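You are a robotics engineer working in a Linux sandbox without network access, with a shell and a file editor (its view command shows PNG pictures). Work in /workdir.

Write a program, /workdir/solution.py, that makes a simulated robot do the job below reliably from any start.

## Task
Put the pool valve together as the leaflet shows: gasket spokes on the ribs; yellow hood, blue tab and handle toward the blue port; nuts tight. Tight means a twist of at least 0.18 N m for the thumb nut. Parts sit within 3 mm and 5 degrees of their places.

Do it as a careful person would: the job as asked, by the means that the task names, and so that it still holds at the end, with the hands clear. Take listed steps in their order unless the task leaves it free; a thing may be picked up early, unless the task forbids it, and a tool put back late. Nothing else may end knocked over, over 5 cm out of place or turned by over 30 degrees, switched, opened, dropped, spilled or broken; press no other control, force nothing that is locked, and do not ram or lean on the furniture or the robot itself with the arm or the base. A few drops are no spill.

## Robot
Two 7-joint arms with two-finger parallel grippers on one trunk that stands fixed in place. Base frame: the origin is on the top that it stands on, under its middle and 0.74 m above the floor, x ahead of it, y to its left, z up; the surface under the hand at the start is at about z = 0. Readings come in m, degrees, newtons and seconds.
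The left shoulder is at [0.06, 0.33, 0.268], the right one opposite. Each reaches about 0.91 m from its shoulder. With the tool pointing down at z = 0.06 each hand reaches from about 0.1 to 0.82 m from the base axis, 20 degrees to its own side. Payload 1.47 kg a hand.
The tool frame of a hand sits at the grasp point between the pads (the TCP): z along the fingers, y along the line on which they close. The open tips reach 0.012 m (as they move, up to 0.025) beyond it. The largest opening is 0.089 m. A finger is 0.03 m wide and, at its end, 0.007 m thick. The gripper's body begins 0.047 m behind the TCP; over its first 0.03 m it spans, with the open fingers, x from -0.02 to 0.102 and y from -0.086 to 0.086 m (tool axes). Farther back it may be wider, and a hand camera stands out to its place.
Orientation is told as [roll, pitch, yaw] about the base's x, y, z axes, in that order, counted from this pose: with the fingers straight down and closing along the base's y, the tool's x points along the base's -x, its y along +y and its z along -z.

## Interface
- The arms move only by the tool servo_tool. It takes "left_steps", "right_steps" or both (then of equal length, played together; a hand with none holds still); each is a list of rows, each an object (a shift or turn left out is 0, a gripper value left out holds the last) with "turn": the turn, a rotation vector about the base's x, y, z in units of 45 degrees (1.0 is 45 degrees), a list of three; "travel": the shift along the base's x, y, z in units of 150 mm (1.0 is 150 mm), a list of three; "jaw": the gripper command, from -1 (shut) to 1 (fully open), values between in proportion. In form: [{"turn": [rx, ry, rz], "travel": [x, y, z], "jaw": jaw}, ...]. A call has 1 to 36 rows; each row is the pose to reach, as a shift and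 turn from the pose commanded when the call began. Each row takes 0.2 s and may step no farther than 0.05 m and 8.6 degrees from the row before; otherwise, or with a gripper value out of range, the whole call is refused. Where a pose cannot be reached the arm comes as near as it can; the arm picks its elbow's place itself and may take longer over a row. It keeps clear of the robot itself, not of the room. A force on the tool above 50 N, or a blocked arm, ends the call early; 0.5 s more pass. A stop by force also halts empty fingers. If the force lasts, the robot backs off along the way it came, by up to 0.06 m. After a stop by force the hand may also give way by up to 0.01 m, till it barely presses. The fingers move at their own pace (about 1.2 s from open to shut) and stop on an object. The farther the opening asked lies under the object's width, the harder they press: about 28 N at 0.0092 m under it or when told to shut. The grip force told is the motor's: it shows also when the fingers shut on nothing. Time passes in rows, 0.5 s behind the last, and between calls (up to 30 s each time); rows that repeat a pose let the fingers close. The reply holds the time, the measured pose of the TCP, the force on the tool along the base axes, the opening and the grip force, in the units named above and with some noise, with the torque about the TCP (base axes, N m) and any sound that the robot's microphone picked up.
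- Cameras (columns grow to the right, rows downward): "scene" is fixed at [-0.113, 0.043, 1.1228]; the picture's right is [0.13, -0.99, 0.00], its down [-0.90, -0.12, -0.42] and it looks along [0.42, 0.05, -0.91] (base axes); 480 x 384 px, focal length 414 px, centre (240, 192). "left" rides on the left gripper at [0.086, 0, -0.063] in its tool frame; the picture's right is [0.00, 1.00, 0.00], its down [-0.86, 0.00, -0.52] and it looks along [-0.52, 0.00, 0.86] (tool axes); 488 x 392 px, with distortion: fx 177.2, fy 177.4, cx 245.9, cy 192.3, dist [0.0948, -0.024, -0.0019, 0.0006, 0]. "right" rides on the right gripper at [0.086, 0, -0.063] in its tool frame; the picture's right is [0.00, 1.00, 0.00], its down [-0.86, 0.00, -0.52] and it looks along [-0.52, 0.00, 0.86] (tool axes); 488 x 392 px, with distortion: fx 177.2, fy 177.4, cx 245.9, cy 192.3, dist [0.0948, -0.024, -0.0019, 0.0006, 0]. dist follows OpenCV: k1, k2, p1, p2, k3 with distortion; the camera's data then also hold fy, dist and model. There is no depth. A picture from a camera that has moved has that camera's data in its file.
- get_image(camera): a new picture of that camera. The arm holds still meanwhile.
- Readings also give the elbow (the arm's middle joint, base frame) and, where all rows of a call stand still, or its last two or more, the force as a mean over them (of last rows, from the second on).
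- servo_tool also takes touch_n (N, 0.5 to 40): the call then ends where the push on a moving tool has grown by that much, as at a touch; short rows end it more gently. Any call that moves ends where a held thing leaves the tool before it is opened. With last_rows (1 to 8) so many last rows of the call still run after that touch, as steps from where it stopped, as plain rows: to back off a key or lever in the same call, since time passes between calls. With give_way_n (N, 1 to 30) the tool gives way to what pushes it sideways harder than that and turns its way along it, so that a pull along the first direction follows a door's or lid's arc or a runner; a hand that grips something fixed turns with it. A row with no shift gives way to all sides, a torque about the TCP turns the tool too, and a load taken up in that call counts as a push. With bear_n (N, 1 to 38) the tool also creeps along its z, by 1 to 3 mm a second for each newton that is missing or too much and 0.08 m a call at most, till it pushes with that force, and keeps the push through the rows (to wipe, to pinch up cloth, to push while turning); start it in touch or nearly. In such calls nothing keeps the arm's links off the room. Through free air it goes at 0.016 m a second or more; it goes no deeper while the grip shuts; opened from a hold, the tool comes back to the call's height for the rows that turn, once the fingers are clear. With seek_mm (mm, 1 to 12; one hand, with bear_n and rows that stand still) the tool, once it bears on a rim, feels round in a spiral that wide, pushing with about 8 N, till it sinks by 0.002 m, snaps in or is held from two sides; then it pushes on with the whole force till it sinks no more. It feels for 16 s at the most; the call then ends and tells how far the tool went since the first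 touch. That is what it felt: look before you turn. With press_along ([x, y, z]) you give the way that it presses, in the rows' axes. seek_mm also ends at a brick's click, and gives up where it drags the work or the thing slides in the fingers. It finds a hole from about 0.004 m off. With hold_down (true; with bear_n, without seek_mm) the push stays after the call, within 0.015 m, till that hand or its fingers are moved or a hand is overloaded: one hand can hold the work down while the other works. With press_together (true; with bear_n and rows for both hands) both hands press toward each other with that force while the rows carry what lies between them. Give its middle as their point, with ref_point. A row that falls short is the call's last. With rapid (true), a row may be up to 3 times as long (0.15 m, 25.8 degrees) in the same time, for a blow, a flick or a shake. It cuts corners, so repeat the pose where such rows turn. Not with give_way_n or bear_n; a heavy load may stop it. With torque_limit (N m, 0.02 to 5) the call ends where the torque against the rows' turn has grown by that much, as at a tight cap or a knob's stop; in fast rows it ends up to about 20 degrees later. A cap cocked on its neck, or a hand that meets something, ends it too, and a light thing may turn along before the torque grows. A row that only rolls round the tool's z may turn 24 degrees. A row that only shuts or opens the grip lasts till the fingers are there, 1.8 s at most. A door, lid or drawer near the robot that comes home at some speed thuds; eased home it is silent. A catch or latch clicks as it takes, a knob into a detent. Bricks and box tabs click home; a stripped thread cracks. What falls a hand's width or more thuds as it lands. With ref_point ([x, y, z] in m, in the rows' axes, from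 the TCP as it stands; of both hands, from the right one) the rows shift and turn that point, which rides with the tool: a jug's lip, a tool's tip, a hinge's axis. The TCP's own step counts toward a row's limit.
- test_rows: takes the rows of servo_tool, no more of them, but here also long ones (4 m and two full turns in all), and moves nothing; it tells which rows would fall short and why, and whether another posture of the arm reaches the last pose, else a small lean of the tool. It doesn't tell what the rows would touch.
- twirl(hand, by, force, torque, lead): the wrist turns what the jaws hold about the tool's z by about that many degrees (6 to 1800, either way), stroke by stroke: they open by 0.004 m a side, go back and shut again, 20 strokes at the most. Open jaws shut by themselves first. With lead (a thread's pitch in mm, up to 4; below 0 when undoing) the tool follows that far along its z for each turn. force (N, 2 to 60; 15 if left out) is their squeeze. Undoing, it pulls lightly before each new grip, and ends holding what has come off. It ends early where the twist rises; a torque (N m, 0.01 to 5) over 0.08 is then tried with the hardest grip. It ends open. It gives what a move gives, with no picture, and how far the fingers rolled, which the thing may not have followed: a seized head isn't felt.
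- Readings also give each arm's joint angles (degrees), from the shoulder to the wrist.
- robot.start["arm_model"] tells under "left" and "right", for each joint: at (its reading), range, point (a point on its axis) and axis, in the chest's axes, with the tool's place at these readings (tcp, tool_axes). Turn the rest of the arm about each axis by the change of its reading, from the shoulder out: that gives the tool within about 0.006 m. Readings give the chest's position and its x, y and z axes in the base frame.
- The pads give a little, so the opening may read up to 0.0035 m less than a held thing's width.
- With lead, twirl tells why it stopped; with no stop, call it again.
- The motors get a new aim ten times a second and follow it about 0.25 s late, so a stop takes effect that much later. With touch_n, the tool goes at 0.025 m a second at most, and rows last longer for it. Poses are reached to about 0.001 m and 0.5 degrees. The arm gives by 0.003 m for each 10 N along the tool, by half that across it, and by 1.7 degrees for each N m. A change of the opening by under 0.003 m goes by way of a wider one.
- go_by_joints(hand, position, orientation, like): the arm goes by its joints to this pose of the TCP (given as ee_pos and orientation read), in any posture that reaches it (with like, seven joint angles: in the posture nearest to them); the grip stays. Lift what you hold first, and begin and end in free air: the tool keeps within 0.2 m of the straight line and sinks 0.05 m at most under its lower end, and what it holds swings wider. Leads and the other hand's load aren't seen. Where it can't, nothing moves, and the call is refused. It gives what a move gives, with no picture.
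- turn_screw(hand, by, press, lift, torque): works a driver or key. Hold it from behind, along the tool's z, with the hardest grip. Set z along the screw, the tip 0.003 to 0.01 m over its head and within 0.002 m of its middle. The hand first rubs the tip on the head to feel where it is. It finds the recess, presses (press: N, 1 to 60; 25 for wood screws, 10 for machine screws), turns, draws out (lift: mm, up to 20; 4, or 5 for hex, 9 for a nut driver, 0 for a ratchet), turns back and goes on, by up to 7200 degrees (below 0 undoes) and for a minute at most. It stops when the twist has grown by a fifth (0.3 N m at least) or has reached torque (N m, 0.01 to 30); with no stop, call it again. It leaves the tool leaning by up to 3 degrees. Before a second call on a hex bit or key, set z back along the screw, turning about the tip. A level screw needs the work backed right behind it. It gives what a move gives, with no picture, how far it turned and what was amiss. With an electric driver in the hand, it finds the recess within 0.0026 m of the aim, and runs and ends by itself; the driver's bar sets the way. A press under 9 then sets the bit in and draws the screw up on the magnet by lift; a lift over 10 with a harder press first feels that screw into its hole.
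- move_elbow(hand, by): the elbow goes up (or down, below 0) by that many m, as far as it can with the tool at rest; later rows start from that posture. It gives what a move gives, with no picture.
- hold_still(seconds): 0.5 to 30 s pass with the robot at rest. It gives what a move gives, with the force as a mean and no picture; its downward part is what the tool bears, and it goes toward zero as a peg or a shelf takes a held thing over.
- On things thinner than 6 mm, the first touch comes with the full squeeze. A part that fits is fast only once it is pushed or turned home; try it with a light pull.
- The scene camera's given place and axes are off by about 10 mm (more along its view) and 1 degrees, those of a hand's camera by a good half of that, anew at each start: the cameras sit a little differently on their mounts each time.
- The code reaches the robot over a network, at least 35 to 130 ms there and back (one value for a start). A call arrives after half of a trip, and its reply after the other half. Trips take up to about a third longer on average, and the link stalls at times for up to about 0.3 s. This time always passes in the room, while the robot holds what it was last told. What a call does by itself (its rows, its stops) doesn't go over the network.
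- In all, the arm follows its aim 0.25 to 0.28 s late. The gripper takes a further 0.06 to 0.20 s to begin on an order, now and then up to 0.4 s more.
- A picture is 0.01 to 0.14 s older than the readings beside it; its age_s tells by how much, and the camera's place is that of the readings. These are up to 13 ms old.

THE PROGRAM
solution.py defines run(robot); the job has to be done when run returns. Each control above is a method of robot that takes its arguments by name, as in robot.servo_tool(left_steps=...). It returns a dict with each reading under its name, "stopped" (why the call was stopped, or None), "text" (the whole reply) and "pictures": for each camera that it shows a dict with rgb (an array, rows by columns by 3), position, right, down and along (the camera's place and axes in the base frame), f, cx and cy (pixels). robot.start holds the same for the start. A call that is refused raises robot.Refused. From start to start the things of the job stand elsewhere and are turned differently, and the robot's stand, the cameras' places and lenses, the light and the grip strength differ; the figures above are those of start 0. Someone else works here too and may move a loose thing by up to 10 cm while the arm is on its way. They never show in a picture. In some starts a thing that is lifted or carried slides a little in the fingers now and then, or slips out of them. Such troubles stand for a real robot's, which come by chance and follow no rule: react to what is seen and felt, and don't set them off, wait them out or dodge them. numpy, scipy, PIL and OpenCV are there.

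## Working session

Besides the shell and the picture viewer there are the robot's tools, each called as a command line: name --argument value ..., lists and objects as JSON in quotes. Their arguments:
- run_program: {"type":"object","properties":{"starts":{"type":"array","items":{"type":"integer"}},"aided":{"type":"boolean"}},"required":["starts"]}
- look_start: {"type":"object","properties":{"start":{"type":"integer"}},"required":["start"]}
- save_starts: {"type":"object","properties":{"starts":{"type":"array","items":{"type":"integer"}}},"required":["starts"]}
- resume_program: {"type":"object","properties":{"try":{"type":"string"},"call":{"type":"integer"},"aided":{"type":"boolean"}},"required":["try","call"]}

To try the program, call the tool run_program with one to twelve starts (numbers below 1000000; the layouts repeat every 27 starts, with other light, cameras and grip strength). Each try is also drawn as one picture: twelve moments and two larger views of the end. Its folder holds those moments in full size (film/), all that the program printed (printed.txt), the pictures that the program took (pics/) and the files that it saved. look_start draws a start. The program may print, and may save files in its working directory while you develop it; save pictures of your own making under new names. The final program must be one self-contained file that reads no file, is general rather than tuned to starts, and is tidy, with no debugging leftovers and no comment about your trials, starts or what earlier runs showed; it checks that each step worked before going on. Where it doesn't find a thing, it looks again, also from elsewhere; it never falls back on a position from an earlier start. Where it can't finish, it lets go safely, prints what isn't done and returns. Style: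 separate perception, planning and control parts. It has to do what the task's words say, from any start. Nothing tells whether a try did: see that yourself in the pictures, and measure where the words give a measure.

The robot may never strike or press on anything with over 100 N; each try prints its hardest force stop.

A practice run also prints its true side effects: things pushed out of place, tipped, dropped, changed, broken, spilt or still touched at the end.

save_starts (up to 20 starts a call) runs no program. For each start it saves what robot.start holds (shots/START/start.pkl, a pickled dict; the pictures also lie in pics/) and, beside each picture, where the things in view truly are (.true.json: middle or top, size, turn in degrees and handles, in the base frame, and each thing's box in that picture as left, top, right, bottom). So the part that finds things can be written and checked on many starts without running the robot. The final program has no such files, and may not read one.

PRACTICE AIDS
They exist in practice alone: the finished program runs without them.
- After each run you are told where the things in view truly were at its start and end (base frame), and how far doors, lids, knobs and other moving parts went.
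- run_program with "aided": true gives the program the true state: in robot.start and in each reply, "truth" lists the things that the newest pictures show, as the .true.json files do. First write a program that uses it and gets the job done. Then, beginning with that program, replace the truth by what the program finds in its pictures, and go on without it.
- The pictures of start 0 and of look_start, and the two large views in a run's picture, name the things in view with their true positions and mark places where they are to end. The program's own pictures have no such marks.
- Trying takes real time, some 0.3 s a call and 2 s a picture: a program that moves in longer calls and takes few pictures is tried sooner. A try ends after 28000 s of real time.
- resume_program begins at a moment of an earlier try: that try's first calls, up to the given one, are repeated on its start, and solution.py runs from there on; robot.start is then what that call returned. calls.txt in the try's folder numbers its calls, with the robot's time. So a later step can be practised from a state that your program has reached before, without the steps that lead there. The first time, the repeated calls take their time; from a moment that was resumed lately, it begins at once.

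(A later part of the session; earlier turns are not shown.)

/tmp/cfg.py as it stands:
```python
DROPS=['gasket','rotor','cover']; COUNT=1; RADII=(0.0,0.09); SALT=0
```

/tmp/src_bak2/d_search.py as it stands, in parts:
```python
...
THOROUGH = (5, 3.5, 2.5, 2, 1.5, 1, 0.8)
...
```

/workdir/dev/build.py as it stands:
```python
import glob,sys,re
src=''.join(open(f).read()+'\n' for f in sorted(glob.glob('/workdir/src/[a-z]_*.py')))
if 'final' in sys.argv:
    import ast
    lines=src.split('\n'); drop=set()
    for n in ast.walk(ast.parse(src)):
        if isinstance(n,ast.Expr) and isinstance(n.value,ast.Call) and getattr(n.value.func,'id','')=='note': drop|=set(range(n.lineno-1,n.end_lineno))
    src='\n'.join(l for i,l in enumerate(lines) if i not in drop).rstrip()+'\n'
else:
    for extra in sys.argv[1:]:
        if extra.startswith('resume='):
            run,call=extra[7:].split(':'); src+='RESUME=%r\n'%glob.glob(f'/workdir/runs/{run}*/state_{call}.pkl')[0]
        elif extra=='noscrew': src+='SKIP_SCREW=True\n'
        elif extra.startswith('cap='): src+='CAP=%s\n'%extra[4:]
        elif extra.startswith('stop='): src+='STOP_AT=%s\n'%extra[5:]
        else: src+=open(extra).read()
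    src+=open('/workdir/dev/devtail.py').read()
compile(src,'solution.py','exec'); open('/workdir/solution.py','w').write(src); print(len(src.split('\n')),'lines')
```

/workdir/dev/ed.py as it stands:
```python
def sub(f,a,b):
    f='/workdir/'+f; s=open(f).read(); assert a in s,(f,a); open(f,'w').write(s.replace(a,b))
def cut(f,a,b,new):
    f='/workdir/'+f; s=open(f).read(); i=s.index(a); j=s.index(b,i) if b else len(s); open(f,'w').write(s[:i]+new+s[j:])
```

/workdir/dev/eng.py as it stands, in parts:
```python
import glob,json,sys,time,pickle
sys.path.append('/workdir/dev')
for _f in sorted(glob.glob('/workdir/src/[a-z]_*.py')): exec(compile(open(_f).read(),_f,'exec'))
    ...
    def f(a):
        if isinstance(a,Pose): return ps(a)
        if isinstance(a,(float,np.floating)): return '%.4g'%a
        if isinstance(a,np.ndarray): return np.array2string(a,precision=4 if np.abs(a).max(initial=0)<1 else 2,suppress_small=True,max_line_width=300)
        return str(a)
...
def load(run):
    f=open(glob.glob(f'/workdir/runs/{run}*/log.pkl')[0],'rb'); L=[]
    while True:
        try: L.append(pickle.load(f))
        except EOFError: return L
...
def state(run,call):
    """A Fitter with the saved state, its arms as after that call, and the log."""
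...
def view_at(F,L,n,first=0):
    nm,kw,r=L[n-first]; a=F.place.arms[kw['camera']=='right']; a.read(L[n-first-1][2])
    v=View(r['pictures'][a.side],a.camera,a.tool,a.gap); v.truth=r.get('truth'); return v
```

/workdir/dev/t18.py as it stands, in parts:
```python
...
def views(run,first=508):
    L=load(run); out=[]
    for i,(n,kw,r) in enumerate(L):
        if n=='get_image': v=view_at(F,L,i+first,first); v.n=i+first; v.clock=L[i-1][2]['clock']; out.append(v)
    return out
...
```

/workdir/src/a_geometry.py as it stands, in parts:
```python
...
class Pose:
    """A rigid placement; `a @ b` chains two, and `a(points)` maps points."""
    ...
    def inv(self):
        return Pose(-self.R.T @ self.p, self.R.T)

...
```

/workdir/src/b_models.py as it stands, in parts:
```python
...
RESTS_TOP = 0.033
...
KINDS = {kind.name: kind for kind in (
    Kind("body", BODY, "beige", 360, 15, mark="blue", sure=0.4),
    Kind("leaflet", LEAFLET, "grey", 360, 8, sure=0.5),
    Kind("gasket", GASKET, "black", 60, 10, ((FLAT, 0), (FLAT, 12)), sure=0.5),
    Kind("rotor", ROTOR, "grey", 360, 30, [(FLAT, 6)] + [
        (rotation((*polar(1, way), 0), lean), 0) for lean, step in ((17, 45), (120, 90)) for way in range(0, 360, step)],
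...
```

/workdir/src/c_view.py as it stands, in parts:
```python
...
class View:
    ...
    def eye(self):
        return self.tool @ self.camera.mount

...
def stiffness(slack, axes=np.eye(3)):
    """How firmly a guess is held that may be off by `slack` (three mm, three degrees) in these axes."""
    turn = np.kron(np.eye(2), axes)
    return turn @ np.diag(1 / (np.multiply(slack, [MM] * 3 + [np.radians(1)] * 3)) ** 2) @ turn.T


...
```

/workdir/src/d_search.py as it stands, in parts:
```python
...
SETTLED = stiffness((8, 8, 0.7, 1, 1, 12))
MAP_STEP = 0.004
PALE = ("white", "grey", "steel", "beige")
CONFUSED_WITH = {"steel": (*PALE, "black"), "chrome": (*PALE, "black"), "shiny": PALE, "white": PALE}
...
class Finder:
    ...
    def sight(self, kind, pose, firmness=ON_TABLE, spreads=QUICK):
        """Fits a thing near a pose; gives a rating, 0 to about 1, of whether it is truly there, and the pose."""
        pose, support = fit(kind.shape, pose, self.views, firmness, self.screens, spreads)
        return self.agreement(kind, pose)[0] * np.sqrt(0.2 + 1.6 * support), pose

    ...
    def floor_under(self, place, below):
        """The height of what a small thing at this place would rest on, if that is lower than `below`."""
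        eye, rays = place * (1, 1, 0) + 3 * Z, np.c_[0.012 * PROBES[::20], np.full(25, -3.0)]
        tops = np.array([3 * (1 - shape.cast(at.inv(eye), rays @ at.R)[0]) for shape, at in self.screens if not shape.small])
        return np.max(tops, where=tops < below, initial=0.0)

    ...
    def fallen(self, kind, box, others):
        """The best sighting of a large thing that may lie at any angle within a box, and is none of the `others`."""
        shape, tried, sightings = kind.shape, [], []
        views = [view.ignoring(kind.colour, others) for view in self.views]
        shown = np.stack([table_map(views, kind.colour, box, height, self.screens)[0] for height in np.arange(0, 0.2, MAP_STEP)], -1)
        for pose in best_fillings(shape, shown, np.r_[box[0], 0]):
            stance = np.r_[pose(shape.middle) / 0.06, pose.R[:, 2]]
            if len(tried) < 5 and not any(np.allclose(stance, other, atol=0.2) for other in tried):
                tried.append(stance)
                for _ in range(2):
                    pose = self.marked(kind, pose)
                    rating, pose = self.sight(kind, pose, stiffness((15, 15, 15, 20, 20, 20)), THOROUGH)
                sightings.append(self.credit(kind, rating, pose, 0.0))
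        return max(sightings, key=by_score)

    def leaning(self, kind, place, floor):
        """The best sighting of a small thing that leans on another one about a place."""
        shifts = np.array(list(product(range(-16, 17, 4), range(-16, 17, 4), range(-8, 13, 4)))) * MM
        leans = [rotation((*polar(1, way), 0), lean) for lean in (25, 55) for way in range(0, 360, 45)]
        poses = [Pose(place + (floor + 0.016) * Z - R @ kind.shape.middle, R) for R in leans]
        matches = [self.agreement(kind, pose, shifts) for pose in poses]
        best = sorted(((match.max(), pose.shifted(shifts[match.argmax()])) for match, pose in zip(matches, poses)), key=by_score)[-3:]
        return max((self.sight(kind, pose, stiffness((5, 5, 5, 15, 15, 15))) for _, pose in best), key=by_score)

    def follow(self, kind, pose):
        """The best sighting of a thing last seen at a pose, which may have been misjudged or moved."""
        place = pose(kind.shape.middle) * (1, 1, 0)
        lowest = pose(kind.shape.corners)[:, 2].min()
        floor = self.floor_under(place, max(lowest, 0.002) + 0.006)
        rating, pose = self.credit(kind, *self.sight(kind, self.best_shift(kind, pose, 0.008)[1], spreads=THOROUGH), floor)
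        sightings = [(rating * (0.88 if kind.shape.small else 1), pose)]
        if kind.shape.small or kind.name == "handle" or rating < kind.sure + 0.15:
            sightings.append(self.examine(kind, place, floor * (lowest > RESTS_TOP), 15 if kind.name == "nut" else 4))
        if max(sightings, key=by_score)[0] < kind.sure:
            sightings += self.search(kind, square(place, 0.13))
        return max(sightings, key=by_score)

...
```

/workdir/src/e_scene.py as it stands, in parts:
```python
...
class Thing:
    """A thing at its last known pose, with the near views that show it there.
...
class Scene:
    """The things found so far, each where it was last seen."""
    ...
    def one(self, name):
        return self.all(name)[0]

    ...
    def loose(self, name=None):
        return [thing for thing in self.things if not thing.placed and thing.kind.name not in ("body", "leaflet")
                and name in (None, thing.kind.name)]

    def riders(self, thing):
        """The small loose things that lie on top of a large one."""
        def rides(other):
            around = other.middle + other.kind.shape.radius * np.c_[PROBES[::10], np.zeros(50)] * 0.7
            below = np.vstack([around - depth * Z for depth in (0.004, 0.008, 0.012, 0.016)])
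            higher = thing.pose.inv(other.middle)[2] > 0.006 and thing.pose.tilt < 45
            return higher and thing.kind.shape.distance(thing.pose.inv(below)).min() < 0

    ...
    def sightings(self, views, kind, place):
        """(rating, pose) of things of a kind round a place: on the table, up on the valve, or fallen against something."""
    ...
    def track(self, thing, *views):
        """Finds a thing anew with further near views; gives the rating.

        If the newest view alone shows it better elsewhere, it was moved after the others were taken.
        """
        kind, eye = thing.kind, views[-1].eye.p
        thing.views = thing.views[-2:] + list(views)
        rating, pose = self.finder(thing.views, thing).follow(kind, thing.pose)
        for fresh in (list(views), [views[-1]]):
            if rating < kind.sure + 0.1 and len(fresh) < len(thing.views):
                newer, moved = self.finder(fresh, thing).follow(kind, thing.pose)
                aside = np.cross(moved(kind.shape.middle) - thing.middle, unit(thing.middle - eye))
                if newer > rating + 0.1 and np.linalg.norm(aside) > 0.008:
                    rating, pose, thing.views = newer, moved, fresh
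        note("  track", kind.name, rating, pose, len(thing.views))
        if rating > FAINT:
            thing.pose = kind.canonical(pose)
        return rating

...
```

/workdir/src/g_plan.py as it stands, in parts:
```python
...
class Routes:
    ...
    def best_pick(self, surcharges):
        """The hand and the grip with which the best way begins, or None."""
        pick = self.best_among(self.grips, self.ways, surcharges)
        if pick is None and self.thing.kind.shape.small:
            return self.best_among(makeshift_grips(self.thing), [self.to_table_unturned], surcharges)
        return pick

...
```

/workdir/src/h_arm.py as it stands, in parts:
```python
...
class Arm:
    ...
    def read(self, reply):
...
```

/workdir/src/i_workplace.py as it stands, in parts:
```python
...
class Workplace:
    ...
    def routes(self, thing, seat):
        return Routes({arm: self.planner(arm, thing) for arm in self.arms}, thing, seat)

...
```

```bash
cd /workdir && export OPENBLAS_NUM_THREADS=1 && cat > /tmp/e.py <<'E'
import sys; sys.path.append('/workdir/dev')
from ed import sub
sub('src/d_search.py','''    def leaning(self, kind, place, floor):
        """The best sighting of a small thing that leans on another one about a place."""
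''','''    def leaning(self, kind, place):
        """The best sighting of a small thing that leans on a low one about a place."""
''')
sub('src/d_search.py',"place + (floor + 0.016) * Z - R @","place + 0.016 * Z - R @")
sub('src/d_search.py','''        if max(sightings, key=by_score)[0] < kind.sure:
            sightings += self.search''','''        if kind.name == "washer" and len(self.views) > 1 and self.floor_under(place, RESTS_TOP) > 0.006:
            sightings.append(self.leaning(kind, place))
        if max(sightings, key=by_score)[0] < kind.sure:
            sightings += self.search''')
E
python3 /tmp/e.py; cat > dev/t94.py <<'E'
from eng import *
import re
for run in ('034_start153','032_start126','028_start72'):
    d=glob.glob(f'/workdir/runs/{run}*/')[0]; N=open(d+'notes.txt').read().split('\n'); st=None; pics=[]; prior=None
    for l in N:
        w=l.split()
        if 'STEP' in w:
            if st: break
            st=int(w[-1]); F,L=state(run,st); sc=F.scene; th=sc.one('washer')
        if len(w)>2 and w[1]=='picture': pics.append(int(w[2]))
        if len(w)>2 and w[1]=='track' and w[2]=='washer':
            V=[view_at(F,L,k) for k in pics[-2:]]; th.views=[]; print(l); sc.track(th,*V)
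            print('     riders',[t.kind.name for t in sc.riders(sc.one('gasket'))])
            F.place.routes(th,None).best_pick({a:0 for a in F.arms})
E
cd dev; python3 t94.py
```

```text
 101.0   track washer 0.6778 (448.3 225.4 14.4 y1.3 t3.2) 2 | err [ 0.5 -0.7  1.3] true y107 t7
  track washer 0.8661 (447.8 225.8 13.7 y3.7 t8.5) 2
     riders ['washer']
choose washer (447.8 225.8 13.7 y0.0 t8.5) to_table_unturned 4.712 right (444.5 226.3 41.4 y170.0 t160.0)
 125.7   track washer 0.3979 (450.1 246.8 3.8 y-4.4 t10.2) 2 | err [ -3.4  10.9 -10.2] true y105 t26
  track washer 0.788 (453.1 235.1 14.4 y0.2 t26.0) 2
     riders []
choose washer (453.1 235.1 14.4 y142.3 t26.0) table 2.942 left (460.7 244.0 42.0 y-110.1 t170.7)
  92.1   track washer 0.8439 (448.1 225.9 12.9 y-2.1 t3.3) 2 | err [ 0.3 -0.1 -0.1] true y107 t7
  track washer 0.8991 (447.7 226.0 12.9 y0.8 t7.7) 2
     riders ['washer']
choose washer (447.7 226.0 12.9 y0.0 t7.7) table 1.06 left (451.1 225.6 38.4 y-10.1 t172.3)
  90.7   track washer 0.7509 (448.2 225.7 13.6 y-3.9 t2.4) 2 | err [ 0.3 -0.3  0.6] true y107 t7
  track washer 0.7804 (447.5 226.5 13.8 y-4.3 t14.2) 2
     riders ['washer']
choose washer (447.5 226.5 13.8 y0.0 t14.2) table 0.6472 left (452.3 222.4 38.8 y19.9 t165.8)
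```

```bash
cd /workdir && export OPENBLAS_NUM_THREADS=1 && cat > /tmp/e.py <<'E'
import sys; sys.path.append('/workdir/dev')
from ed import sub
sub('src/d_search.py','''        return max((self.sight(kind, pose, stiffness((5, 5, 5, 15, 15, 15))) for _, pose in best), key=by_score)
''','''        return max((self.sight(kind, self.sight(kind, pose, ADRIFT)[1], ADRIFT) for _, pose in best), key=by_score)
''')
sub('src/d_search.py','''self.sight(kind, pose, stiffness((15, 15, 15, 20, 20, 20)), THOROUGH)''','''self.sight(kind, pose, ADRIFT, THOROUGH)''')
sub('src/d_search.py','''MAP_STEP = 0.004
''','''ADRIFT = stiffness((15, 15, 15, 20, 20, 20))
MAP_STEP = 0.004
''')
sub('src/e_scene.py','''        kind, eye = thing.kind, views[-1].eye.p
        thing.views = thing.views[-2:] + list(views)
''','''        kind, eye = thing.kind, views[-1].eye.p
        thing.views = thing.views[-2:] + list(views)
        for bearer in (other for other in self.loose() if thing in self.riders(other)):
            self.track(bearer, *views)
''')
E
python3 /tmp/e.py; cd dev; python3 t94.py
```

```text
 101.0   track washer 0.6778 (448.3 225.4 14.4 y1.3 t3.2) 2 | err [ 0.5 -0.7  1.3] true y107 t7
  track gasket 0.8111 (440.9 270.7 6.9 y16.7 t6.8) 2
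  track washer 0.869 (447.9 225.7 13.7 y-13.1 t7.8) 2
     riders ['washer']
choose washer (447.9 225.7 13.7 y0.0 t7.8) table 0.9121 left (451.3 224.8 39.2 y30.1 t172.2)
 125.7   track washer 0.3979 (450.1 246.8 3.8 y-4.4 t10.2) 2 | err [ -3.4  10.9 -10.2] true y105 t26
  track gasket 0.6536 (440.9 272.6 7.1 y18.5 t6.5) 4
  track washer 0.8044 (453.1 235.1 14.5 y-3.3 t25.9) 2
     riders []
choose washer (453.1 235.1 14.5 y142.3 t25.9) table 2.257 left (461.3 246.2 39.8 y-117.9 t168.6)
  92.1   track washer 0.8439 (448.1 225.9 12.9 y-2.1 t3.3) 2 | err [ 0.3 -0.1 -0.1] true y107 t7
  track gasket 0.8669 (440.7 271.1 6.6 y17.0 t6.9) 2
  track washer 0.9115 (447.8 225.9 12.9 y2.4 t7.1) 2
     riders ['washer']
choose washer (447.8 225.9 12.9 y0.0 t7.1) table 1.02 left (450.9 225.6 38.4 y-10.1 t172.9)
  90.7   track washer 0.7509 (448.2 225.7 13.6 y-3.9 t2.4) 2 | err [ 0.3 -0.3  0.6] true y107 t7
  track gasket 0.7597 (441.2 271.1 6.0 y16.2 t6.9) 2
  track washer 0.7779 (447.6 226.2 13.3 y-1.7 t10.6) 2
     riders ['washer']
choose washer (447.6 226.2 13.3 y0.0 t10.6) table 0.7982 left (451.7 223.7 38.6 y20.0 t169.4)
```

```bash
cd /workdir && export OPENBLAS_NUM_THREADS=1 && cat > /tmp/e.py <<'E'
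import sys; sys.path.append('/workdir/dev')
from ed import sub
sub('src/e_scene.py','''        for bearer in (other for other in self.loose() if thing in self.riders(other)):
            self.track(bearer, *views)
''','''        for bearer in [other for other in self.loose() if thing in self.riders(other)]:
            self.track(bearer, *views)
            bearer.views = []
''')
sub('src/e_scene.py',"thing.pose.inv(other.middle)[2] > 0.006 and","thing.pose.inv(other.middle)[2] > 0.002 and")
sub('src/e_scene.py','''        """Finds a thing anew with further near views; gives the rating.
''','''        """Finds a thing, and what it lies on, anew with further near views; gives the rating.
''')
E
python3 /tmp/e.py; cd dev; python3 t94.py | grep riders; cat > t95.py <<'E'
# riders at the start of all logged runs
from eng import *
seen={}
for d in sorted(glob.glob('/workdir/runs/03[0-4]*/')):
    run=d.split('/')[-2]; sts=sorted(int(f.split('_')[-1][:-4]) for f in glob.glob(d+'state_*.pkl'))
    if not sts: continue
    S=pickle.load(open(d+f'state_{sts[0]}.pkl','rb')); sc=Scene([np.array([0.06,0.33,0.268]),np.array([0.06,-0.33,0.268])])
    for n,p,Rm,placed in S['things']: sc.things.append(Thing(KINDS[n],Pose(p,Rm)))
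    r=[(t.kind.name,o.kind.name) for t in sc.loose() for o in sc.riders(t)]
    seen.setdefault(int(run.split('start')[1])%27,[]).append(r)
for k in sorted(seen): print(k,seen[k])
E
python3 t95.py
```

```text
     riders ['washer']
     riders ['washer']
     riders ['washer']
     riders ['washer']
0 [[], []]
1 [[], []]
2 [[], []]
3 [[], []]
4 [[], [], []]
5 [[], []]
6 [[], []]
7 [[], []]
8 [[], [], []]
9 [[], []]
10 [[], []]
11 [[], []]
12 [[], [], []]
13 [[], [], []]
14 [[], [], []]
15 [[], [], []]
16 [[], []]
17 [[], []]
18 [[('gasket', 'washer')], [('gasket', 'washer')]]
19 [[], []]
20 [[], []]
21 [[], []]
22 [[], []]
23 [[], []]
24 [[], []]
25 [[], []]
26 [[], []]
```

```bash
cd /workdir && cat dev/x_faults.py | head -40; echo "DROPS=['washer','spring','nut','handle','pin']; COUNT=2; RADII=(0.0,0.13); SALT=7" > /tmp/cfg.py; python3 dev/build.py cap=420 noscrew /tmp/cfg.py dev/x_drop.py
```

```text
# ---- practice: provoke awkward states by the program's own actions ----
_carry_on, _square = Fitter.carry_on, Fitter.square_up
def _rng(F):
    if not hasattr(F, '_rng'): F._rng = np.random.default_rng(int(abs(F.robot.start['left_ee_pos'][0]) * 1e4))
    return F._rng
def _carry(F, arm, seat):
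    thing, done = arm.held, vars(F).setdefault('_done', set())
    index = F.seats.index(seat)
    if index in (6, 10) and index not in done and thing.kind is seat.kind:
        F.lift(arm, seat)
        centre, rng, pl = F.seats[4].pose.p * (1, 1, 0), _rng(F), F.place.planner(arm, thing)
        goals = []
        for _ in range(300):
            R = rotation(Z, rng.uniform(0, 360)) @ (ON_SIDE if index == 10 else rotation(Z, rng.uniform(0, 360)).T @ rotation(X, 0))
            if index == 6: R = rotation(rotation(Z, rng.uniform(0, 360)) @ X, 42) @ R
            R = R @ rotation(Z, rng.uniform(0, 360))
            goal = resting(thing.kind.shape, R).shifted(centre + (*polar(rng.uniform(0.043, 0.06), rng.uniform(0, 360)), 0.102))
            if clearances(goal(thing.kind.shape.corners)[None], 0.0, pl.obstacles)[0] > 0.001: goals.append(goal)
        costs = pl.costs([g @ arm.grip.tool for g in goals], arm.grip.opening, HOVER * Z)
        if np.isfinite(costs.min()):
            done.add(index)
            goal = goals[int(np.flatnonzero(costs < costs.min() + 1)[0])]
            note('FAULT drop', thing.kind.name, goal)
            F.place.travel(arm, goal.shifted(0.07 * Z) @ arm.grip.tool)
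            arm.move(goal @ arm.grip.tool, touch_n=3); arm.let_go(); F.withdraw(arm, 0.2)
            thing.astray = True
            raise Setback('let go on purpose')
    _carry_on(F, arm, seat)
Fitter.carry_on = _carry
def _square_up(F, rotor):
    if not hasattr(F, '_turned'):
        F._turned = True; grips = on_stem_flat()
        cost, arm, grip = min(((c + np.linalg.norm(rotor.middle - a.tool.p), a, g) for a in F.arms for c, g in zip(F.place.planner(a, rotor).pick_costs(rotor, grips), grips)), key=by_score)
        square = rotor.pose @ grip.tool; turn = _rng(F).choice([-65, -45, -25, 20, 42, 55])
        F.straddle(arm, rotor, square, grip.opening); arm.set_fingers(0.0); arm.move(square.turned(rotation(Z, turn)), torque_limit=0.8)
        note('FAULT turned', turn, arm.tool, arm.gap, arm.torque, arm.stopped); arm.set_fingers(grip.opening); F.withdraw(arm, 0.195); arm.look()
    _square(F, rotor)
Fitter.square_up = _square_up
2450 lines
```

run_program --starts '[153,157,158,159,160,161,162,163,164,165,166,167]' --aided true

```text
start 153: the program ran to its end; ended at 386 s after 226 calls; force stops 0; side effects: none; picture: runs/035_start153/film.png
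truly, at the start (base frame, m): spoked gasket middle [0.441, 0.271, 0.011], turned 17.0 degrees; valve rotor middle [0.236, 0.476, 0.054], turned -64.0 degrees; thrust washer middle [0.448, 0.226, 0.016], turned 107.0 degrees; valve spring middle [0.19, 0.175, 0.012], turned -93.0 degrees; valve cover middle [0.271, -0.325, 0.021], turned -24.0 degrees; valve handle middle [0.368, -0.096, 0.03], turned -88.0 degrees; handle pin middle [0.449, -0.247, 0.018], turned -126.0 degrees; thumb nut middle [0.45, -0.16, 0.009], turned -13.0 degrees; thumb nut middle [0.492, -0.069, 0.009], turned -94.0 degrees; thumb nut middle [0.15, -0.101, 0.009], turned 99.0 degrees; thumb nut middle [0.543, -0.383, 0.009], turned 156.0 degrees; pin holder middle [0.449, -0.247, 0.009], turned -126.0 degrees; handle rest middle [0.367, -0.05, 0.017], turned -88.0 degrees; leaflet middle [0.672, 0.116, 0.133], turned -89.0 degrees; gasket rest middle [0.34, 0.31, 0.006], turned -90.0 degrees
truly, at the end (base frame, m): spoked gasket middle [0.34, 0.101, 0.054], turned -30.0 degrees; valve rotor middle [0.34, 0.101, 0.097], turned -90.0 degrees; thrust washer middle [0.314, 0.126, 0.071], turned 96.0 degrees; valve spring middle [0.19, 0.175, 0.012], turned -93.0 degrees; valve cover middle [0.271, -0.325, 0.021], turned -24.0 degrees; valve handle middle [0.368, -0.096, 0.03], turned -88.0 degrees; handle pin middle [0.449, -0.247, 0.018], turned -126.0 degrees; thumb nut middle [0.45, -0.16, 0.009], turned -13.0 degrees; thumb nut middle [0.492, -0.069, 0.009], turned -94.0 degrees; thumb nut middle [0.15, -0.101, 0.009], turned 99.0 degrees; thumb nut middle [0.543, -0.383, 0.009], turned 156.0 degrees; handle rest middle [0.367, -0.05, 0.017], turned -88.0 degrees; gasket rest middle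 [0.34, 0.31, 0.006], turned -90.0 degrees; leaflet middle [0.672, 0.116, 0.133], turned -89.0 degrees
Setback: let go on purpose.
Stopped: the washer is nowhere to be seen. Not fitted: washer, spring, cover, nut, nut, nut, nut, handle, pin.
END clock 386 real 592

start 157: the program ran to its end; ended at 1032 s after 568 calls; force stops 0; side effects: none; picture: runs/035_start157/film.png
truly, at the start (base frame, m): spoked gasket middle [0.492, 0.205, 0.004], turned -84.0 degrees; valve rotor middle [0.464, 0.529, 0.055], turned 161.0 degrees; thrust washer middle [0.459, 0.132, 0.003], turned -76.0 degrees; valve spring middle [0.541, 0.305, 0.012], turned 138.0 degrees; valve cover middle [0.218, -0.023, 0.021], turned 96.0 degrees; valve handle middle [0.48, 0.008, 0.013], turned 116.0 degrees; handle pin middle [0.453, -0.319, 0.018], turned -66.0 degrees; thumb nut middle [0.387, -0.18, 0.009], turned -73.0 degrees; thumb nut middle [0.194, -0.23, 0.009], turned 12.0 degrees; thumb nut middle [0.525, -0.233, 0.009], turned -85.0 degrees; thumb nut middle [0.378, -0.257, 0.009], turned 93.0 degrees; leaflet middle [0.687, 0.099, 0.133], turned -91.0 degrees; handle rest middle [0.48, -0.074, 0.017], turned -90.0 degrees; gasket rest middle [0.34, 0.31, 0.006], turned -90.0 degrees; pin holder middle [0.453, -0.319, 0.009], turned -66.0 degrees; rotor rest middle [0.437, 0.466, 0.011], turned -89.0 degrees
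truly, at the end (base frame, m): valve rotor middle [0.341, 0.1, 0.097], turned -93.0 degrees; valve cover middle [0.341, 0.092, 0.106], turned -91.0 degrees; valve handle middle [0.34, 0.054, 0.123], turned -92.0 degrees; handle pin middle [0.336, 0.1, 0.138], turned -108.0 degrees; thumb nut middle [0.393, 0.047, 0.108], turned -60.0 degrees; thumb nut middle [0.287, 0.153, 0.101], turned -79.0 degrees; thumb nut middle [0.393, 0.153, 0.108], turned -41.0 degrees; thumb nut middle [0.287, 0.047, 0.108], turned 112.0 degrees; gasket rest middle [0.34, 0.31, 0.006], turned -90.0 degrees; handle rest middle [0.48, -0.074, 0.017], turned -90.0 degrees; leaflet middle [0.687, 0.099, 0.133], turned -91.0 degrees
Setback: let go on purpose.
Setback: there is no way to take the spring as it seems to lie.
Setback: the spring is not where it was seen.
Setback: the handle did not go in.
Setback: let go on purpose.
The valve is assembled.
END clock 1032 real 1480

start 158: the program ran to its end; ended at 413 s after 241 calls; force stops 0; side effects: none; picture: runs/035_start158/film.png
truly, at the start (base frame, m): spoked gasket middle [0.502, 0.357, 0.004], turned -84.0 degrees; valve rotor middle [0.249, 0.401, 0.052], turned -75.0 degrees; thrust washer middle [0.144, 0.018, 0.003], turned -29.0 degrees; valve spring middle [0.457, 0.145, 0.012], turned -83.0 degrees; valve cover middle [0.335, -0.235, 0.021], turned 90.0 degrees; valve handle middle [0.098, -0.16, 0.013], turned 89.0 degrees; handle pin middle [0.395, -0.401, 0.018], turned -107.0 degrees; thumb nut middle [0.325, -0.413, 0.009], turned 69.0 degrees; thumb nut middle [0.573, -0.308, 0.009], turned -32.0 degrees; thumb nut middle [0.315, -0.484, 0.009], turned -90.0 degrees; thumb nut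 middle [0.458, -0.245, 0.009], turned -28.0 degrees; pin holder middle [0.395, -0.401, 0.009], turned -107.0 degrees; handle rest middle [0.48, -0.174, 0.017], turned -90.0 degrees; gasket rest middle [0.34, 0.21, 0.006], turned -90.0 degrees
truly, at the end (base frame, m): spoked gasket middle [0.34, 0.0, 0.054], turned -90.0 degrees; valve rotor middle [0.34, 0.0, 0.097], turned -90.0 degrees; thrust washer middle [0.34, 0.0, 0.081], turned 60.0 degrees; valve spring middle [0.391, 0.06, 0.097], turned -101.0 degrees; valve cover middle [0.335, -0.235, 0.021], turned 90.0 degrees; valve handle middle [0.098, -0.16, 0.013], turned 89.0 degrees; handle pin middle [0.395, -0.401, 0.018], turned -107.0 degrees; thumb nut middle [0.325, -0.413, 0.009], turned 69.0 degrees; thumb nut middle [0.573, -0.308, 0.009], turned -32.0 degrees; thumb nut middle [0.315, -0.484, 0.009], turned -90.0 degrees; thumb nut middle [0.458, -0.245, 0.009], turned -28.0 degrees; gasket rest middle [0.34, 0.21, 0.006], turned -90.0 degrees; handle rest middle [0.48, -0.174, 0.017], turned -90.0 degrees; leaflet middle [0.687, -0.052, 0.133], turned -89.0 degrees; rotor rest middle [0.34, 0.36, 0.011], turned -90.0 degrees
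Setback: let go on purpose.
Setback: let go on purpose.
Stopped: the spring is nowhere to be seen. Not fitted: spring, cover, nut, nut, nut, nut, handle, pin.
END clock 412 real 614

start 159: the program ran to its end; ended at 1152 s after 606 calls; force stops 0; side effects: none; picture: runs/035_start159/film.png
truly, at the start (base frame, m): spoked gasket middle [0.321, 0.28, 0.016], turned -108.0 degrees; valve rotor middle [0.504, 0.219, 0.052], turned -63.0 degrees; thrust washer middle [0.457, 0.508, 0.003], turned 70.0 degrees; valve spring middle [0.517, 0.349, 0.012], turned 42.0 degrees; valve cover middle [0.217, -0.135, 0.021], turned -177.0 degrees; valve handle middle [0.504, -0.012, 0.03], turned -58.0 degrees; handle pin middle [0.5, -0.27, 0.018], turned -94.0 degrees; thumb nut middle [0.4, -0.362, 0.009], turned 177.0 degrees; thumb nut middle [0.394, -0.174, 0.009], turned 173.0 degrees; thumb nut middle [0.488, -0.343, 0.009], turned -2.0 degrees; thumb nut middle [0.24, -0.282, 0.009], turned -156.0 degrees; handle rest middle [0.479, 0.027, 0.017], turned -58.0 degrees; pin holder middle [0.5, -0.27, 0.009], turned -94.0 degrees; gasket rest middle [0.334, 0.32, 0.006], turned -105.0 degrees; leaflet middle [0.689, 0.141, 0.133], turned -92.0 degrees
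truly, at the end (base frame, m): valve rotor middle [0.34, 0.1, 0.097], turned -90.0 degrees; valve cover middle [0.34, 0.091, 0.106], turned -90.0 degrees; valve handle middle [0.339, 0.055, 0.123], turned -90.0 degrees; handle pin middle [0.39, 0.029, 0.012], turned -176.0 degrees; thumb nut middle [0.393, 0.153, 0.108], turned -123.0 degrees; thumb nut middle [0.393, 0.047, 0.108], turned 179.0 degrees; thumb nut middle [0.287, 0.047, 0.108], turned 58.0 degrees; thumb nut middle [0.287, 0.153, 0.101], turned 137.0 degrees; handle rest middle [0.493, 0.034, 0.017], turned -55.0 degrees; leaflet middle [0.689, 0.141, 0.133], turned -92.0 degrees; gasket rest middle [0.334, 0.32, 0.006], turned -104.0 degrees; rotor rest middle [0.34, 0.46, 0.011], turned -90.0 degrees; pin holder middle [0.501, -0.269, 0.009], turned -96.0 degrees
Setback: the fingers missed the nut.
Setback: the nut slipped out of the fingers.
Setback: let go on purpose.
Setback: let go on purpose.
Setback: there is no way to take the pin as it seems to lie.
Setback: there is no way to take the pin as it seems to lie.
Setback: there is no way to take the pin as it seems to lie.
Setback: the pin is not where it was seen.
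Setback: the pin is not where it was seen.
Setback: there is no way to take the pin as it seems to lie.
Stopped: step too long. Not fitted: pin.
The left hand could not be taken clear: step too long.
END clock 1152 real 1596

start 160: the program ran to its end; ended at 741 s after 407 calls; force stops 0; side effects: none; picture: runs/035_start160/film.png
truly, at the start (base frame, m): spoked gasket middle [0.482, 0.295, 0.004], turned -81.0 degrees; valve rotor middle [0.174, 0.028, 0.052], turned -63.0 degrees; thrust washer middle [0.479, 0.018, 0.003], turned -91.0 degrees; valve spring middle [0.475, 0.08, 0.012], turned 54.0 degrees; valve cover middle [0.315, -0.228, 0.021], turned -105.0 degrees; valve handle middle [0.518, -0.246, 0.03], turned -86.0 degrees; handle pin middle [0.441, -0.441, 0.018], turned -80.0 degrees; thumb nut middle [0.169, -0.447, 0.009], turned 84.0 degrees; thumb nut middle [0.22, -0.524, 0.009], turned -131.0 degrees; thumb nut middle [0.158, -0.373, 0.009], turned -105.0 degrees; thumb nut middle [0.613, -0.465, 0.009], turned -160.0 degrees; leaflet middle [0.661, -0.022, 0.133], turned -92.0 degrees; handle rest middle [0.515, -0.2, 0.017], turned -86.0 degrees; gasket rest middle [0.34, 0.16, 0.006], turned -90.0 degrees
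truly, at the end (base frame, m): valve rotor middle [0.341, -0.05, 0.097], turned -91.0 degrees; valve cover middle [0.34, -0.059, 0.106], turned -90.0 degrees; valve handle middle [0.341, -0.096, 0.123], turned -91.0 degrees; handle pin middle [0.336, -0.05, 0.138], turned -91.0 degrees; thumb nut middle [0.287, 0.003, 0.108], turned -171.0 degrees; thumb nut middle [0.287, -0.103, 0.101], turned -59.0 degrees; thumb nut middle [0.393, -0.103, 0.108], turned -45.0 degrees; thumb nut middle [0.393, 0.003, 0.108], turned -110.0 degrees; gasket rest middle [0.34, 0.16, 0.006], turned -90.0 degrees; handle rest middle [0.515, -0.2, 0.017], turned -86.0 degrees; leaflet middle [0.661, -0.022, 0.133], turned -92.0 degrees
Setback: the fingers missed the gasket.
Setback: let go on purpose.
Setback: let go on purpose.
The valve is assembled.
END clock 740 real 1105

start 161: the program ran to its end; ended at 698 s after 370 calls; force stops 0; side effects: none; picture: runs/035_start161/film.png
truly, at the start (base frame, m): spoked gasket middle [0.295, 0.3, 0.016], turned 11.0 degrees; valve rotor middle [0.194, 0.54, 0.052], turned -91.0 degrees; thrust washer middle [0.459, 0.316, 0.003], turned 56.0 degrees; valve spring middle [0.329, 0.481, 0.012], turned 8.0 degrees; valve cover middle [0.312, -0.09, 0.021], turned -176.0 degrees; valve handle middle [0.475, 0.191, 0.013], turned 162.0 degrees; handle pin middle [0.346, -0.333, 0.018], turned -64.0 degrees; thumb nut middle [0.517, -0.166, 0.009], turned -47.0 degrees; thumb nut middle [0.253, -0.342, 0.009], turned 153.0 degrees; thumb nut middle [0.369, -0.231, 0.009], turned -162.0 degrees; thumb nut middle [0.593, -0.17, 0.009], turned 58.0 degrees; handle rest middle [0.48, -0.074, 0.017], turned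 -90.0 degrees; leaflet middle [0.679, 0.1, 0.133], turned -90.0 degrees; gasket rest middle [0.34, 0.31, 0.006], turned -90.0 degrees; pin holder middle [0.346, -0.333, 0.009], turned -64.0 degrees
truly, at the end (base frame, m): valve rotor middle [0.34, 0.099, 0.097], turned -90.0 degrees; thrust washer middle [0.422, 0.204, 0.003], turned 47.0 degrees; valve spring middle [0.329, 0.481, 0.012], turned 8.0 degrees; valve cover middle [0.312, -0.09, 0.021], turned -176.0 degrees; valve handle middle [0.475, 0.191, 0.013], turned 162.0 degrees; handle pin middle [0.346, -0.333, 0.018], turned -64.0 degrees; thumb nut middle [0.517, -0.166, 0.009], turned -47.0 degrees; thumb nut middle [0.253, -0.342, 0.009], turned 153.0 degrees; thumb nut middle [0.369, -0.231, 0.009], turned -162.0 degrees; thumb nut middle [0.593, -0.17, 0.009], turned 58.0 degrees; handle rest middle [0.48, -0.074, 0.017], turned -90.0 degrees; pin holder middle [0.346, -0.333, 0.009], turned -64.0 degrees; leaflet middle [0.679, 0.1, 0.133], turned -90.0 degrees
Setback: there is no way to take the rotor as it seems to lie.
Setback: the rotor did not go in.
Setback: let go on purpose.
Setback: there is no way to take the washer as it seems to lie.
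Setback: there is no way to take the washer as it seems to lie.
Setback: there is no way to take the washer as it seems to lie.
Stopped: step too long. Not fitted: washer, spring, cover, nut, nut, nut, nut, handle, pin.
The right hand could not be taken clear: step too long.
END clock 698 real 937

start 162: the program ran to its end; ended at 637 s after 347 calls; force stops 0; side effects: none; picture: runs/035_start162/film.png
truly, at the start (base frame, m): spoked gasket middle [0.263, 0.294, 0.016], turned -37.0 degrees; valve rotor middle [0.213, 0.503, 0.052], turned 79.0 degrees; thrust washer middle [0.22, 0.024, 0.003], turned 65.0 degrees; valve spring middle [0.468, 0.414, 0.012], turned 89.0 degrees; valve cover middle [0.236, -0.152, 0.021], turned 110.0 degrees; valve handle middle [0.47, 0.216, 0.013], turned -53.0 degrees; handle pin middle [0.429, -0.166, 0.018], turned -118.0 degrees; thumb nut middle [0.409, -0.441, 0.009], turned -94.0 degrees; thumb nut middle [0.525, -0.242, 0.009], turned 28.0 degrees; thumb nut middle [0.442, -0.358, 0.009], turned 146.0 degrees; thumb nut middle [0.291, -0.344, 0.009], turned -170.0 degrees; leaflet middle [0.676, 0.046, 0.133], turned -86.0 degrees; handle rest middle [0.48, -0.074, 0.017], turned -90.0 degrees; pin holder middle [0.429, -0.166, 0.009], turned -118.0 degrees; gasket rest middle [0.304, 0.317, 0.006], turned -112.0 degrees
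truly, at the end (base frame, m): valve rotor middle [0.339, 0.099, 0.097], turned -91.0 degrees; thrust washer middle [0.34, 0.099, 0.081], turned -55.0 degrees; valve spring middle [0.378, 0.094, 0.083], turned -144.0 degrees; valve cover middle [0.236, -0.152, 0.021], turned 110.0 degrees; valve handle middle [0.47, 0.216, 0.013], turned -53.0 degrees; handle pin middle [0.429, -0.166, 0.018], turned -118.0 degrees; thumb nut middle [0.409, -0.441, 0.009], turned -94.0 degrees; thumb nut middle [0.525, -0.242, 0.009], turned 28.0 degrees; thumb nut middle [0.442, -0.358, 0.009], turned 146.0 degrees; thumb nut middle [0.291, -0.344, 0.009], turned -170.0 degrees; rotor rest middle [0.301, 0.486, 0.011], turned -89.0 degrees; gasket rest middle [0.304, 0.317, 0.006], turned -112.0 degrees
Setback: let go on purpose.
Setback: the spring does not sit right.
Setback: the spring is not where it was seen.
Setback: the spring is not where it was seen.
Setback: there is no way to take the spring as it seems to lie.
Setback: there is no way to take the spring as it seems to lie.
Stopped: step too long. Not fitted: spring, cover, nut, nut, nut, nut, handle, pin.
The left hand could not be taken clear: step too long.
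END clock 637 real 913

start 163: the program ran to its end; ended at 922 s after 497 calls; force stops 0; side effects: none; picture: runs/035_start163/film.png
truly, at the start (base frame, m): spoked gasket middle [0.478, 0.114, 0.004], turned -43.0 degrees; valve rotor middle [0.369, 0.273, 0.055], turned 73.0 degrees; thrust washer middle [0.324, 0.485, 0.003], turned -4.0 degrees; valve spring middle [0.562, 0.316, 0.012], turned 75.0 degrees; valve cover middle [0.195, -0.125, 0.021], turned -102.0 degrees; valve handle middle [0.467, -0.255, 0.013], turned -10.0 degrees; handle pin middle [0.467, -0.371, 0.018], turned -69.0 degrees; thumb nut middle [0.334, -0.488, 0.009], turned -87.0 degrees; thumb nut middle [0.335, -0.37, 0.009], turned -143.0 degrees; thumb nut middle [0.565, -0.349, 0.009], turned 38.0 degrees; thumb nut middle [0.272, -0.348, 0.009], turned 37.0 degrees; pin holder middle [0.467, -0.371, 0.009], turned -69.0 degrees; handle rest middle [0.48, -0.174, 0.017], turned -90.0 degrees; gasket rest middle [0.34, 0.21, 0.006], turned -90.0 degrees
truly, at the end (base frame, m): valve rotor middle [0.339, 0.0, 0.097], turned -90.0 degrees; valve cover middle [0.339, -0.008, 0.106], turned -90.0 degrees; valve handle middle [0.467, -0.255, 0.013], turned -10.0 degrees; handle pin middle [0.467, -0.371, 0.018], turned -69.0 degrees; thumb nut middle [0.334, -0.488, 0.009], turned -87.0 degrees; thumb nut middle [0.335, -0.37, 0.009], turned -143.0 degrees; thumb nut middle [0.565, -0.349, 0.009], turned 38.0 degrees; thumb nut middle [0.502, -0.127, 0.012], turned -4.0 degrees; handle rest middle [0.487, -0.16, 0.017], turned -93.0 degrees; leaflet middle [0.686, -0.05, 0.133], turned -90.0 degrees; pin holder middle [0.467, -0.371, 0.009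], turned -69.0 degrees
Setback: let go on purpose.
Setback: let go on purpose.
Setback: the fingers missed the nut.
Setback: the fingers missed the nut.
Setback: the fingers missed the nut.
Setback: the fingers missed the nut.
Setback: the fingers missed the nut.
Setback: the fingers missed the nut.
Setback: the fingers missed the nut.
Setback: the nut is not where it was seen.
Setback: the fingers missed the nut.
Setback: the fingers missed the nut.
Stopped: too many setbacks with the nut. Not fitted: nut, nut, nut, nut, handle, pin.
END clock 922 real 1274

start 164: the program ran to its end; ended at 837 s after 471 calls; force stops 0; side effects: none; picture: runs/035_start164/film.png
truly, at the start (base frame, m): spoked gasket middle [0.177, 0.148, 0.004], turned -147.0 degrees; valve rotor middle [0.233, 0.416, 0.052], turned -131.0 degrees; thrust washer middle [0.52, 0.24, 0.003], turned 132.0 degrees; valve spring middle [0.422, 0.104, 0.012], turned 114.0 degrees; valve cover middle [0.16, -0.135, 0.021], turned -84.0 degrees; valve handle middle [0.414, -0.081, 0.03], turned -113.0 degrees; handle pin middle [0.319, -0.271, 0.018], turned -59.0 degrees; thumb nut middle [0.275, -0.404, 0.009], turned -88.0 degrees; thumb nut middle [0.397, -0.429, 0.009], turned 121.0 degrees; thumb nut middle [0.201, -0.463, 0.009], turned 141.0 degrees; thumb nut middle [0.159, -0.529, 0.009], turned -114.0 degrees; handle rest middle [0.432, -0.039, 0.017], turned -113.0 degrees; leaflet middle [0.613, -0.044, 0.133], turned -89.0 degrees
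truly, at the end (base frame, m): valve rotor middle [0.291, 0.0, 0.097], turned -90.0 degrees; valve cover middle [0.291, -0.008, 0.106], turned -90.0 degrees; valve handle middle [0.291, -0.047, 0.123], turned -90.0 degrees; handle pin middle [0.286, -0.001, 0.139], turned 89.0 degrees; thumb nut middle [0.343, -0.053, 0.108], turned -40.0 degrees; thumb nut middle [0.237, 0.053, 0.108], turned -147.0 degrees; thumb nut middle [0.343, 0.053, 0.101], turned -153.0 degrees; thumb nut middle [0.237, -0.053, 0.108], turned 3.0 degrees; handle rest middle [0.432, -0.039, 0.017], turned -113.0 degrees; gasket rest middle [0.29, 0.21, 0.006], turned -90.0 degrees; leaflet middle [0.613, -0.044, 0.133], turned -89.0 degrees; pin holder middle [0.318, -0.272, 0.009], turned -60.0 degrees; rotor rest middle [0.291, 0.334, 0.011], turned -69.0 degrees
Setback: the fingers missed the gasket.
Setback: let go on purpose.
Setback: the handle did not go in.
Setback: let go on purpose.
Setback: the pin did not go in.
The valve is assembled.
END clock 837 real 1244

start 165: the program ran to its end; ended at 416 s after 246 calls; force stops 0; side effects: none; picture: runs/035_start165/film.png
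truly, at the start (base frame, m): spoked gasket middle [0.462, 0.06, 0.004], turned -4.0 degrees; valve rotor middle [0.182, 0.127, 0.052], turned -38.0 degrees; thrust washer middle [0.518, 0.259, 0.003], turned 148.0 degrees; valve spring middle [0.218, -0.021, 0.012], turned 17.0 degrees; valve cover middle [0.305, -0.311, 0.021], turned -108.0 degrees; valve handle middle [0.484, -0.197, 0.03], turned -104.0 degrees; handle pin middle [0.543, -0.468, 0.018], turned -70.0 degrees; thumb nut middle [0.375, -0.584, 0.009], turned 127.0 degrees; thumb nut middle [0.356, -0.476, 0.009], turned -144.0 degrees; thumb nut middle [0.554, -0.57, 0.009], turned -164.0 degrees; thumb nut middle [0.601, -0.323, 0.009], turned -106.0 degrees; leaflet middle [0.661, -0.061, 0.133], turned -96.0 degrees; pin holder middle [0.543, -0.468, 0.009], turned -70.0 degrees; handle rest middle [0.495, -0.152, 0.017], turned -104.0 degrees; gasket rest middle [0.34, 0.11, 0.006], turned -90.0 degrees
truly, at the end (base frame, m): spoked gasket middle [0.34, -0.1, 0.054], turned 30.0 degrees; valve rotor middle [0.34, -0.1, 0.097], turned -90.0 degrees; thrust washer middle [0.34, -0.1, 0.081], turned 104.0 degrees; valve spring middle [0.338, -0.1, 0.096], turned 33.0 degrees; valve cover middle [0.305, -0.311, 0.021], turned -108.0 degrees; valve handle middle [0.484, -0.197, 0.03], turned -104.0 degrees; handle pin middle [0.543, -0.468, 0.018], turned -70.0 degrees; thumb nut middle [0.375, -0.584, 0.009], turned 127.0 degrees; thumb nut middle [0.356, -0.476, 0.009], turned -144.0 degrees; thumb nut middle [0.554, -0.57, 0.009], turned -164.0 degrees; thumb nut middle [0.601, -0.323, 0.009], turned -106.0 degrees; handle rest middle [0.495, -0.152, 0.017], turned -104.0 degrees;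 gasket rest middle [0.34, 0.11, 0.006], turned -90.0 degrees; leaflet middle [0.661, -0.061, 0.133], turned -96.0 degrees; rotor rest middle [0.231, 0.229, 0.011], turned -79.0 degrees
Setback: let go on purpose.
Stopped: the spring is nowhere to be seen. Not fitted: spring, cover, nut, nut, nut, nut, handle, pin.
END clock 416 real 578

start 166: the program ran to its end; ended at 1035 s after 540 calls; force stops 0; side effects: valve handle is still touched; picture: runs/035_start166/film.png
truly, at the start (base frame, m): spoked gasket middle [0.524, 0.625, 0.004], turned -18.0 degrees; valve rotor middle [0.392, 0.405, 0.053], turned 172.0 degrees; thrust washer middle [0.399, 0.53, 0.003], turned -70.0 degrees; valve spring middle [0.091, 0.43, 0.012], turned -18.0 degrees; valve cover middle [0.185, -0.007, 0.021], turned -63.0 degrees; valve handle middle [0.472, 0.215, 0.013], turned 108.0 degrees; handle pin middle [0.37, -0.038, 0.018], turned -120.0 degrees; thumb nut middle [0.29, -0.267, 0.009], turned -41.0 degrees; thumb nut middle [0.144, -0.192, 0.009], turned 107.0 degrees; thumb nut middle [0.32, -0.188, 0.009], turned 40.0 degrees; thumb nut middle [0.248, -0.168, 0.009], turned 127.0 degrees; gasket rest middle [0.29, 0.46, 0.006], turned -90.0 degrees; handle rest middle [0.43, 0.076, 0.017], turned -90.0 degrees; pin holder middle [0.37, -0.038, 0.009], turned -120.0 degrees; leaflet middle [0.606, 0.254, 0.133], turned -84.0 degrees; rotor rest middle [0.29, 0.61, 0.011], turned -90.0 degrees
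truly, at the end (base frame, m): valve rotor middle [0.29, 0.25, 0.097], turned -132.0 degrees; valve cover middle [0.29, 0.243, 0.106], turned -90.0 degrees; valve handle middle [0.255, 0.219, 0.152], turned -138.0 degrees; handle pin middle [0.37, -0.038, 0.018], turned -120.0 degrees; thumb nut middle [0.237, 0.197, 0.108], turned -16.0 degrees; thumb nut middle [0.343, 0.303, 0.108], turned 52.0 degrees; thumb nut middle [0.237, 0.303, 0.101], turned 81.0 degrees; thumb nut middle [0.343, 0.197, 0.108], turned 179.0 degrees; gasket rest middle [0.29, 0.46, 0.006], turned -90.0 degrees; handle rest middle [0.43, 0.076, 0.017], turned -90.0 degrees; leaflet middle [0.607, 0.254, 0.133], turned -84.0 degrees; pin holder middle [0.37, -0.038, 0.009], turned -120.0 degrees; rotor rest middle [0.29, 0.61, 0.011], turned -90.0 degrees
Setback: the nut did not go in.
Setback: the nut did not go in.
Setback: let go on purpose.
Setback: the fingers missed the handle.
Setback: the handle did not go in.
Setback: the handle does not sit right.
Stopped: step too long. Not fitted: handle, pin.
The right hand could not be taken clear: step too long.
END clock 1035 real 1611

start 167: the program ran to its end; ended at 900 s after 473 calls; force stops 0; side effects: none; picture: runs/035_start167/film.png
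truly, at the start (base frame, m): spoked gasket middle [0.388, 0.387, 0.007], turned -84.0 degrees; valve rotor middle [0.154, 0.617, 0.054], turned 177.0 degrees; thrust washer middle [0.332, 0.399, 0.003], turned 76.0 degrees; valve spring middle [0.429, 0.548, 0.012], turned 90.0 degrees; valve cover middle [0.22, -0.018, 0.021], turned -85.0 degrees; valve handle middle [0.387, 0.128, 0.013], turned 141.0 degrees; handle pin middle [0.452, -0.113, 0.018], turned -104.0 degrees; thumb nut middle [0.074, -0.229, 0.009], turned -8.0 degrees; thumb nut middle [0.223, -0.338, 0.009], turned 129.0 degrees; thumb nut middle [0.461, -0.176, 0.009], turned 97.0 degrees; thumb nut middle [0.06, -0.131, 0.009], turned -70.0 degrees; pin holder middle [0.452, -0.113, 0.009], turned -104.0 degrees; handle rest middle [0.38, 0.026, 0.017], turned -90.0 degrees; leaflet middle [0.578, 0.191, 0.133], turned -91.0 degrees; gasket rest middle [0.24, 0.41, 0.006], turned -90.0 degrees
truly, at the end (base frame, m): valve rotor middle [0.24, 0.201, 0.097], turned -91.0 degrees; valve cover middle [0.24, 0.193, 0.106], turned -90.0 degrees; valve handle middle [0.241, 0.155, 0.123], turned -91.0 degrees; handle pin middle [0.235, 0.201, 0.138], turned -90.0 degrees; thumb nut middle [0.187, 0.147, 0.108], turned -68.0 degrees; thumb nut middle [0.293, 0.253, 0.108], turned 129.0 degrees; thumb nut middle [0.187, 0.253, 0.101], turned -89.0 degrees; thumb nut middle [0.293, 0.147, 0.108], turned -72.0 degrees; gasket rest middle [0.24, 0.41, 0.006], turned -90.0 degrees; handle rest middle [0.38, 0.026, 0.017], turned -90.0 degrees; leaflet middle [0.578, 0.191, 0.133], turned -91.0 degrees
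Setback: let go on purpose.
Setback: let go on purpose.
Setback: there is no way to take the nut as it seems to lie.
The valve is assembled.
END clock 900 real 1358
```

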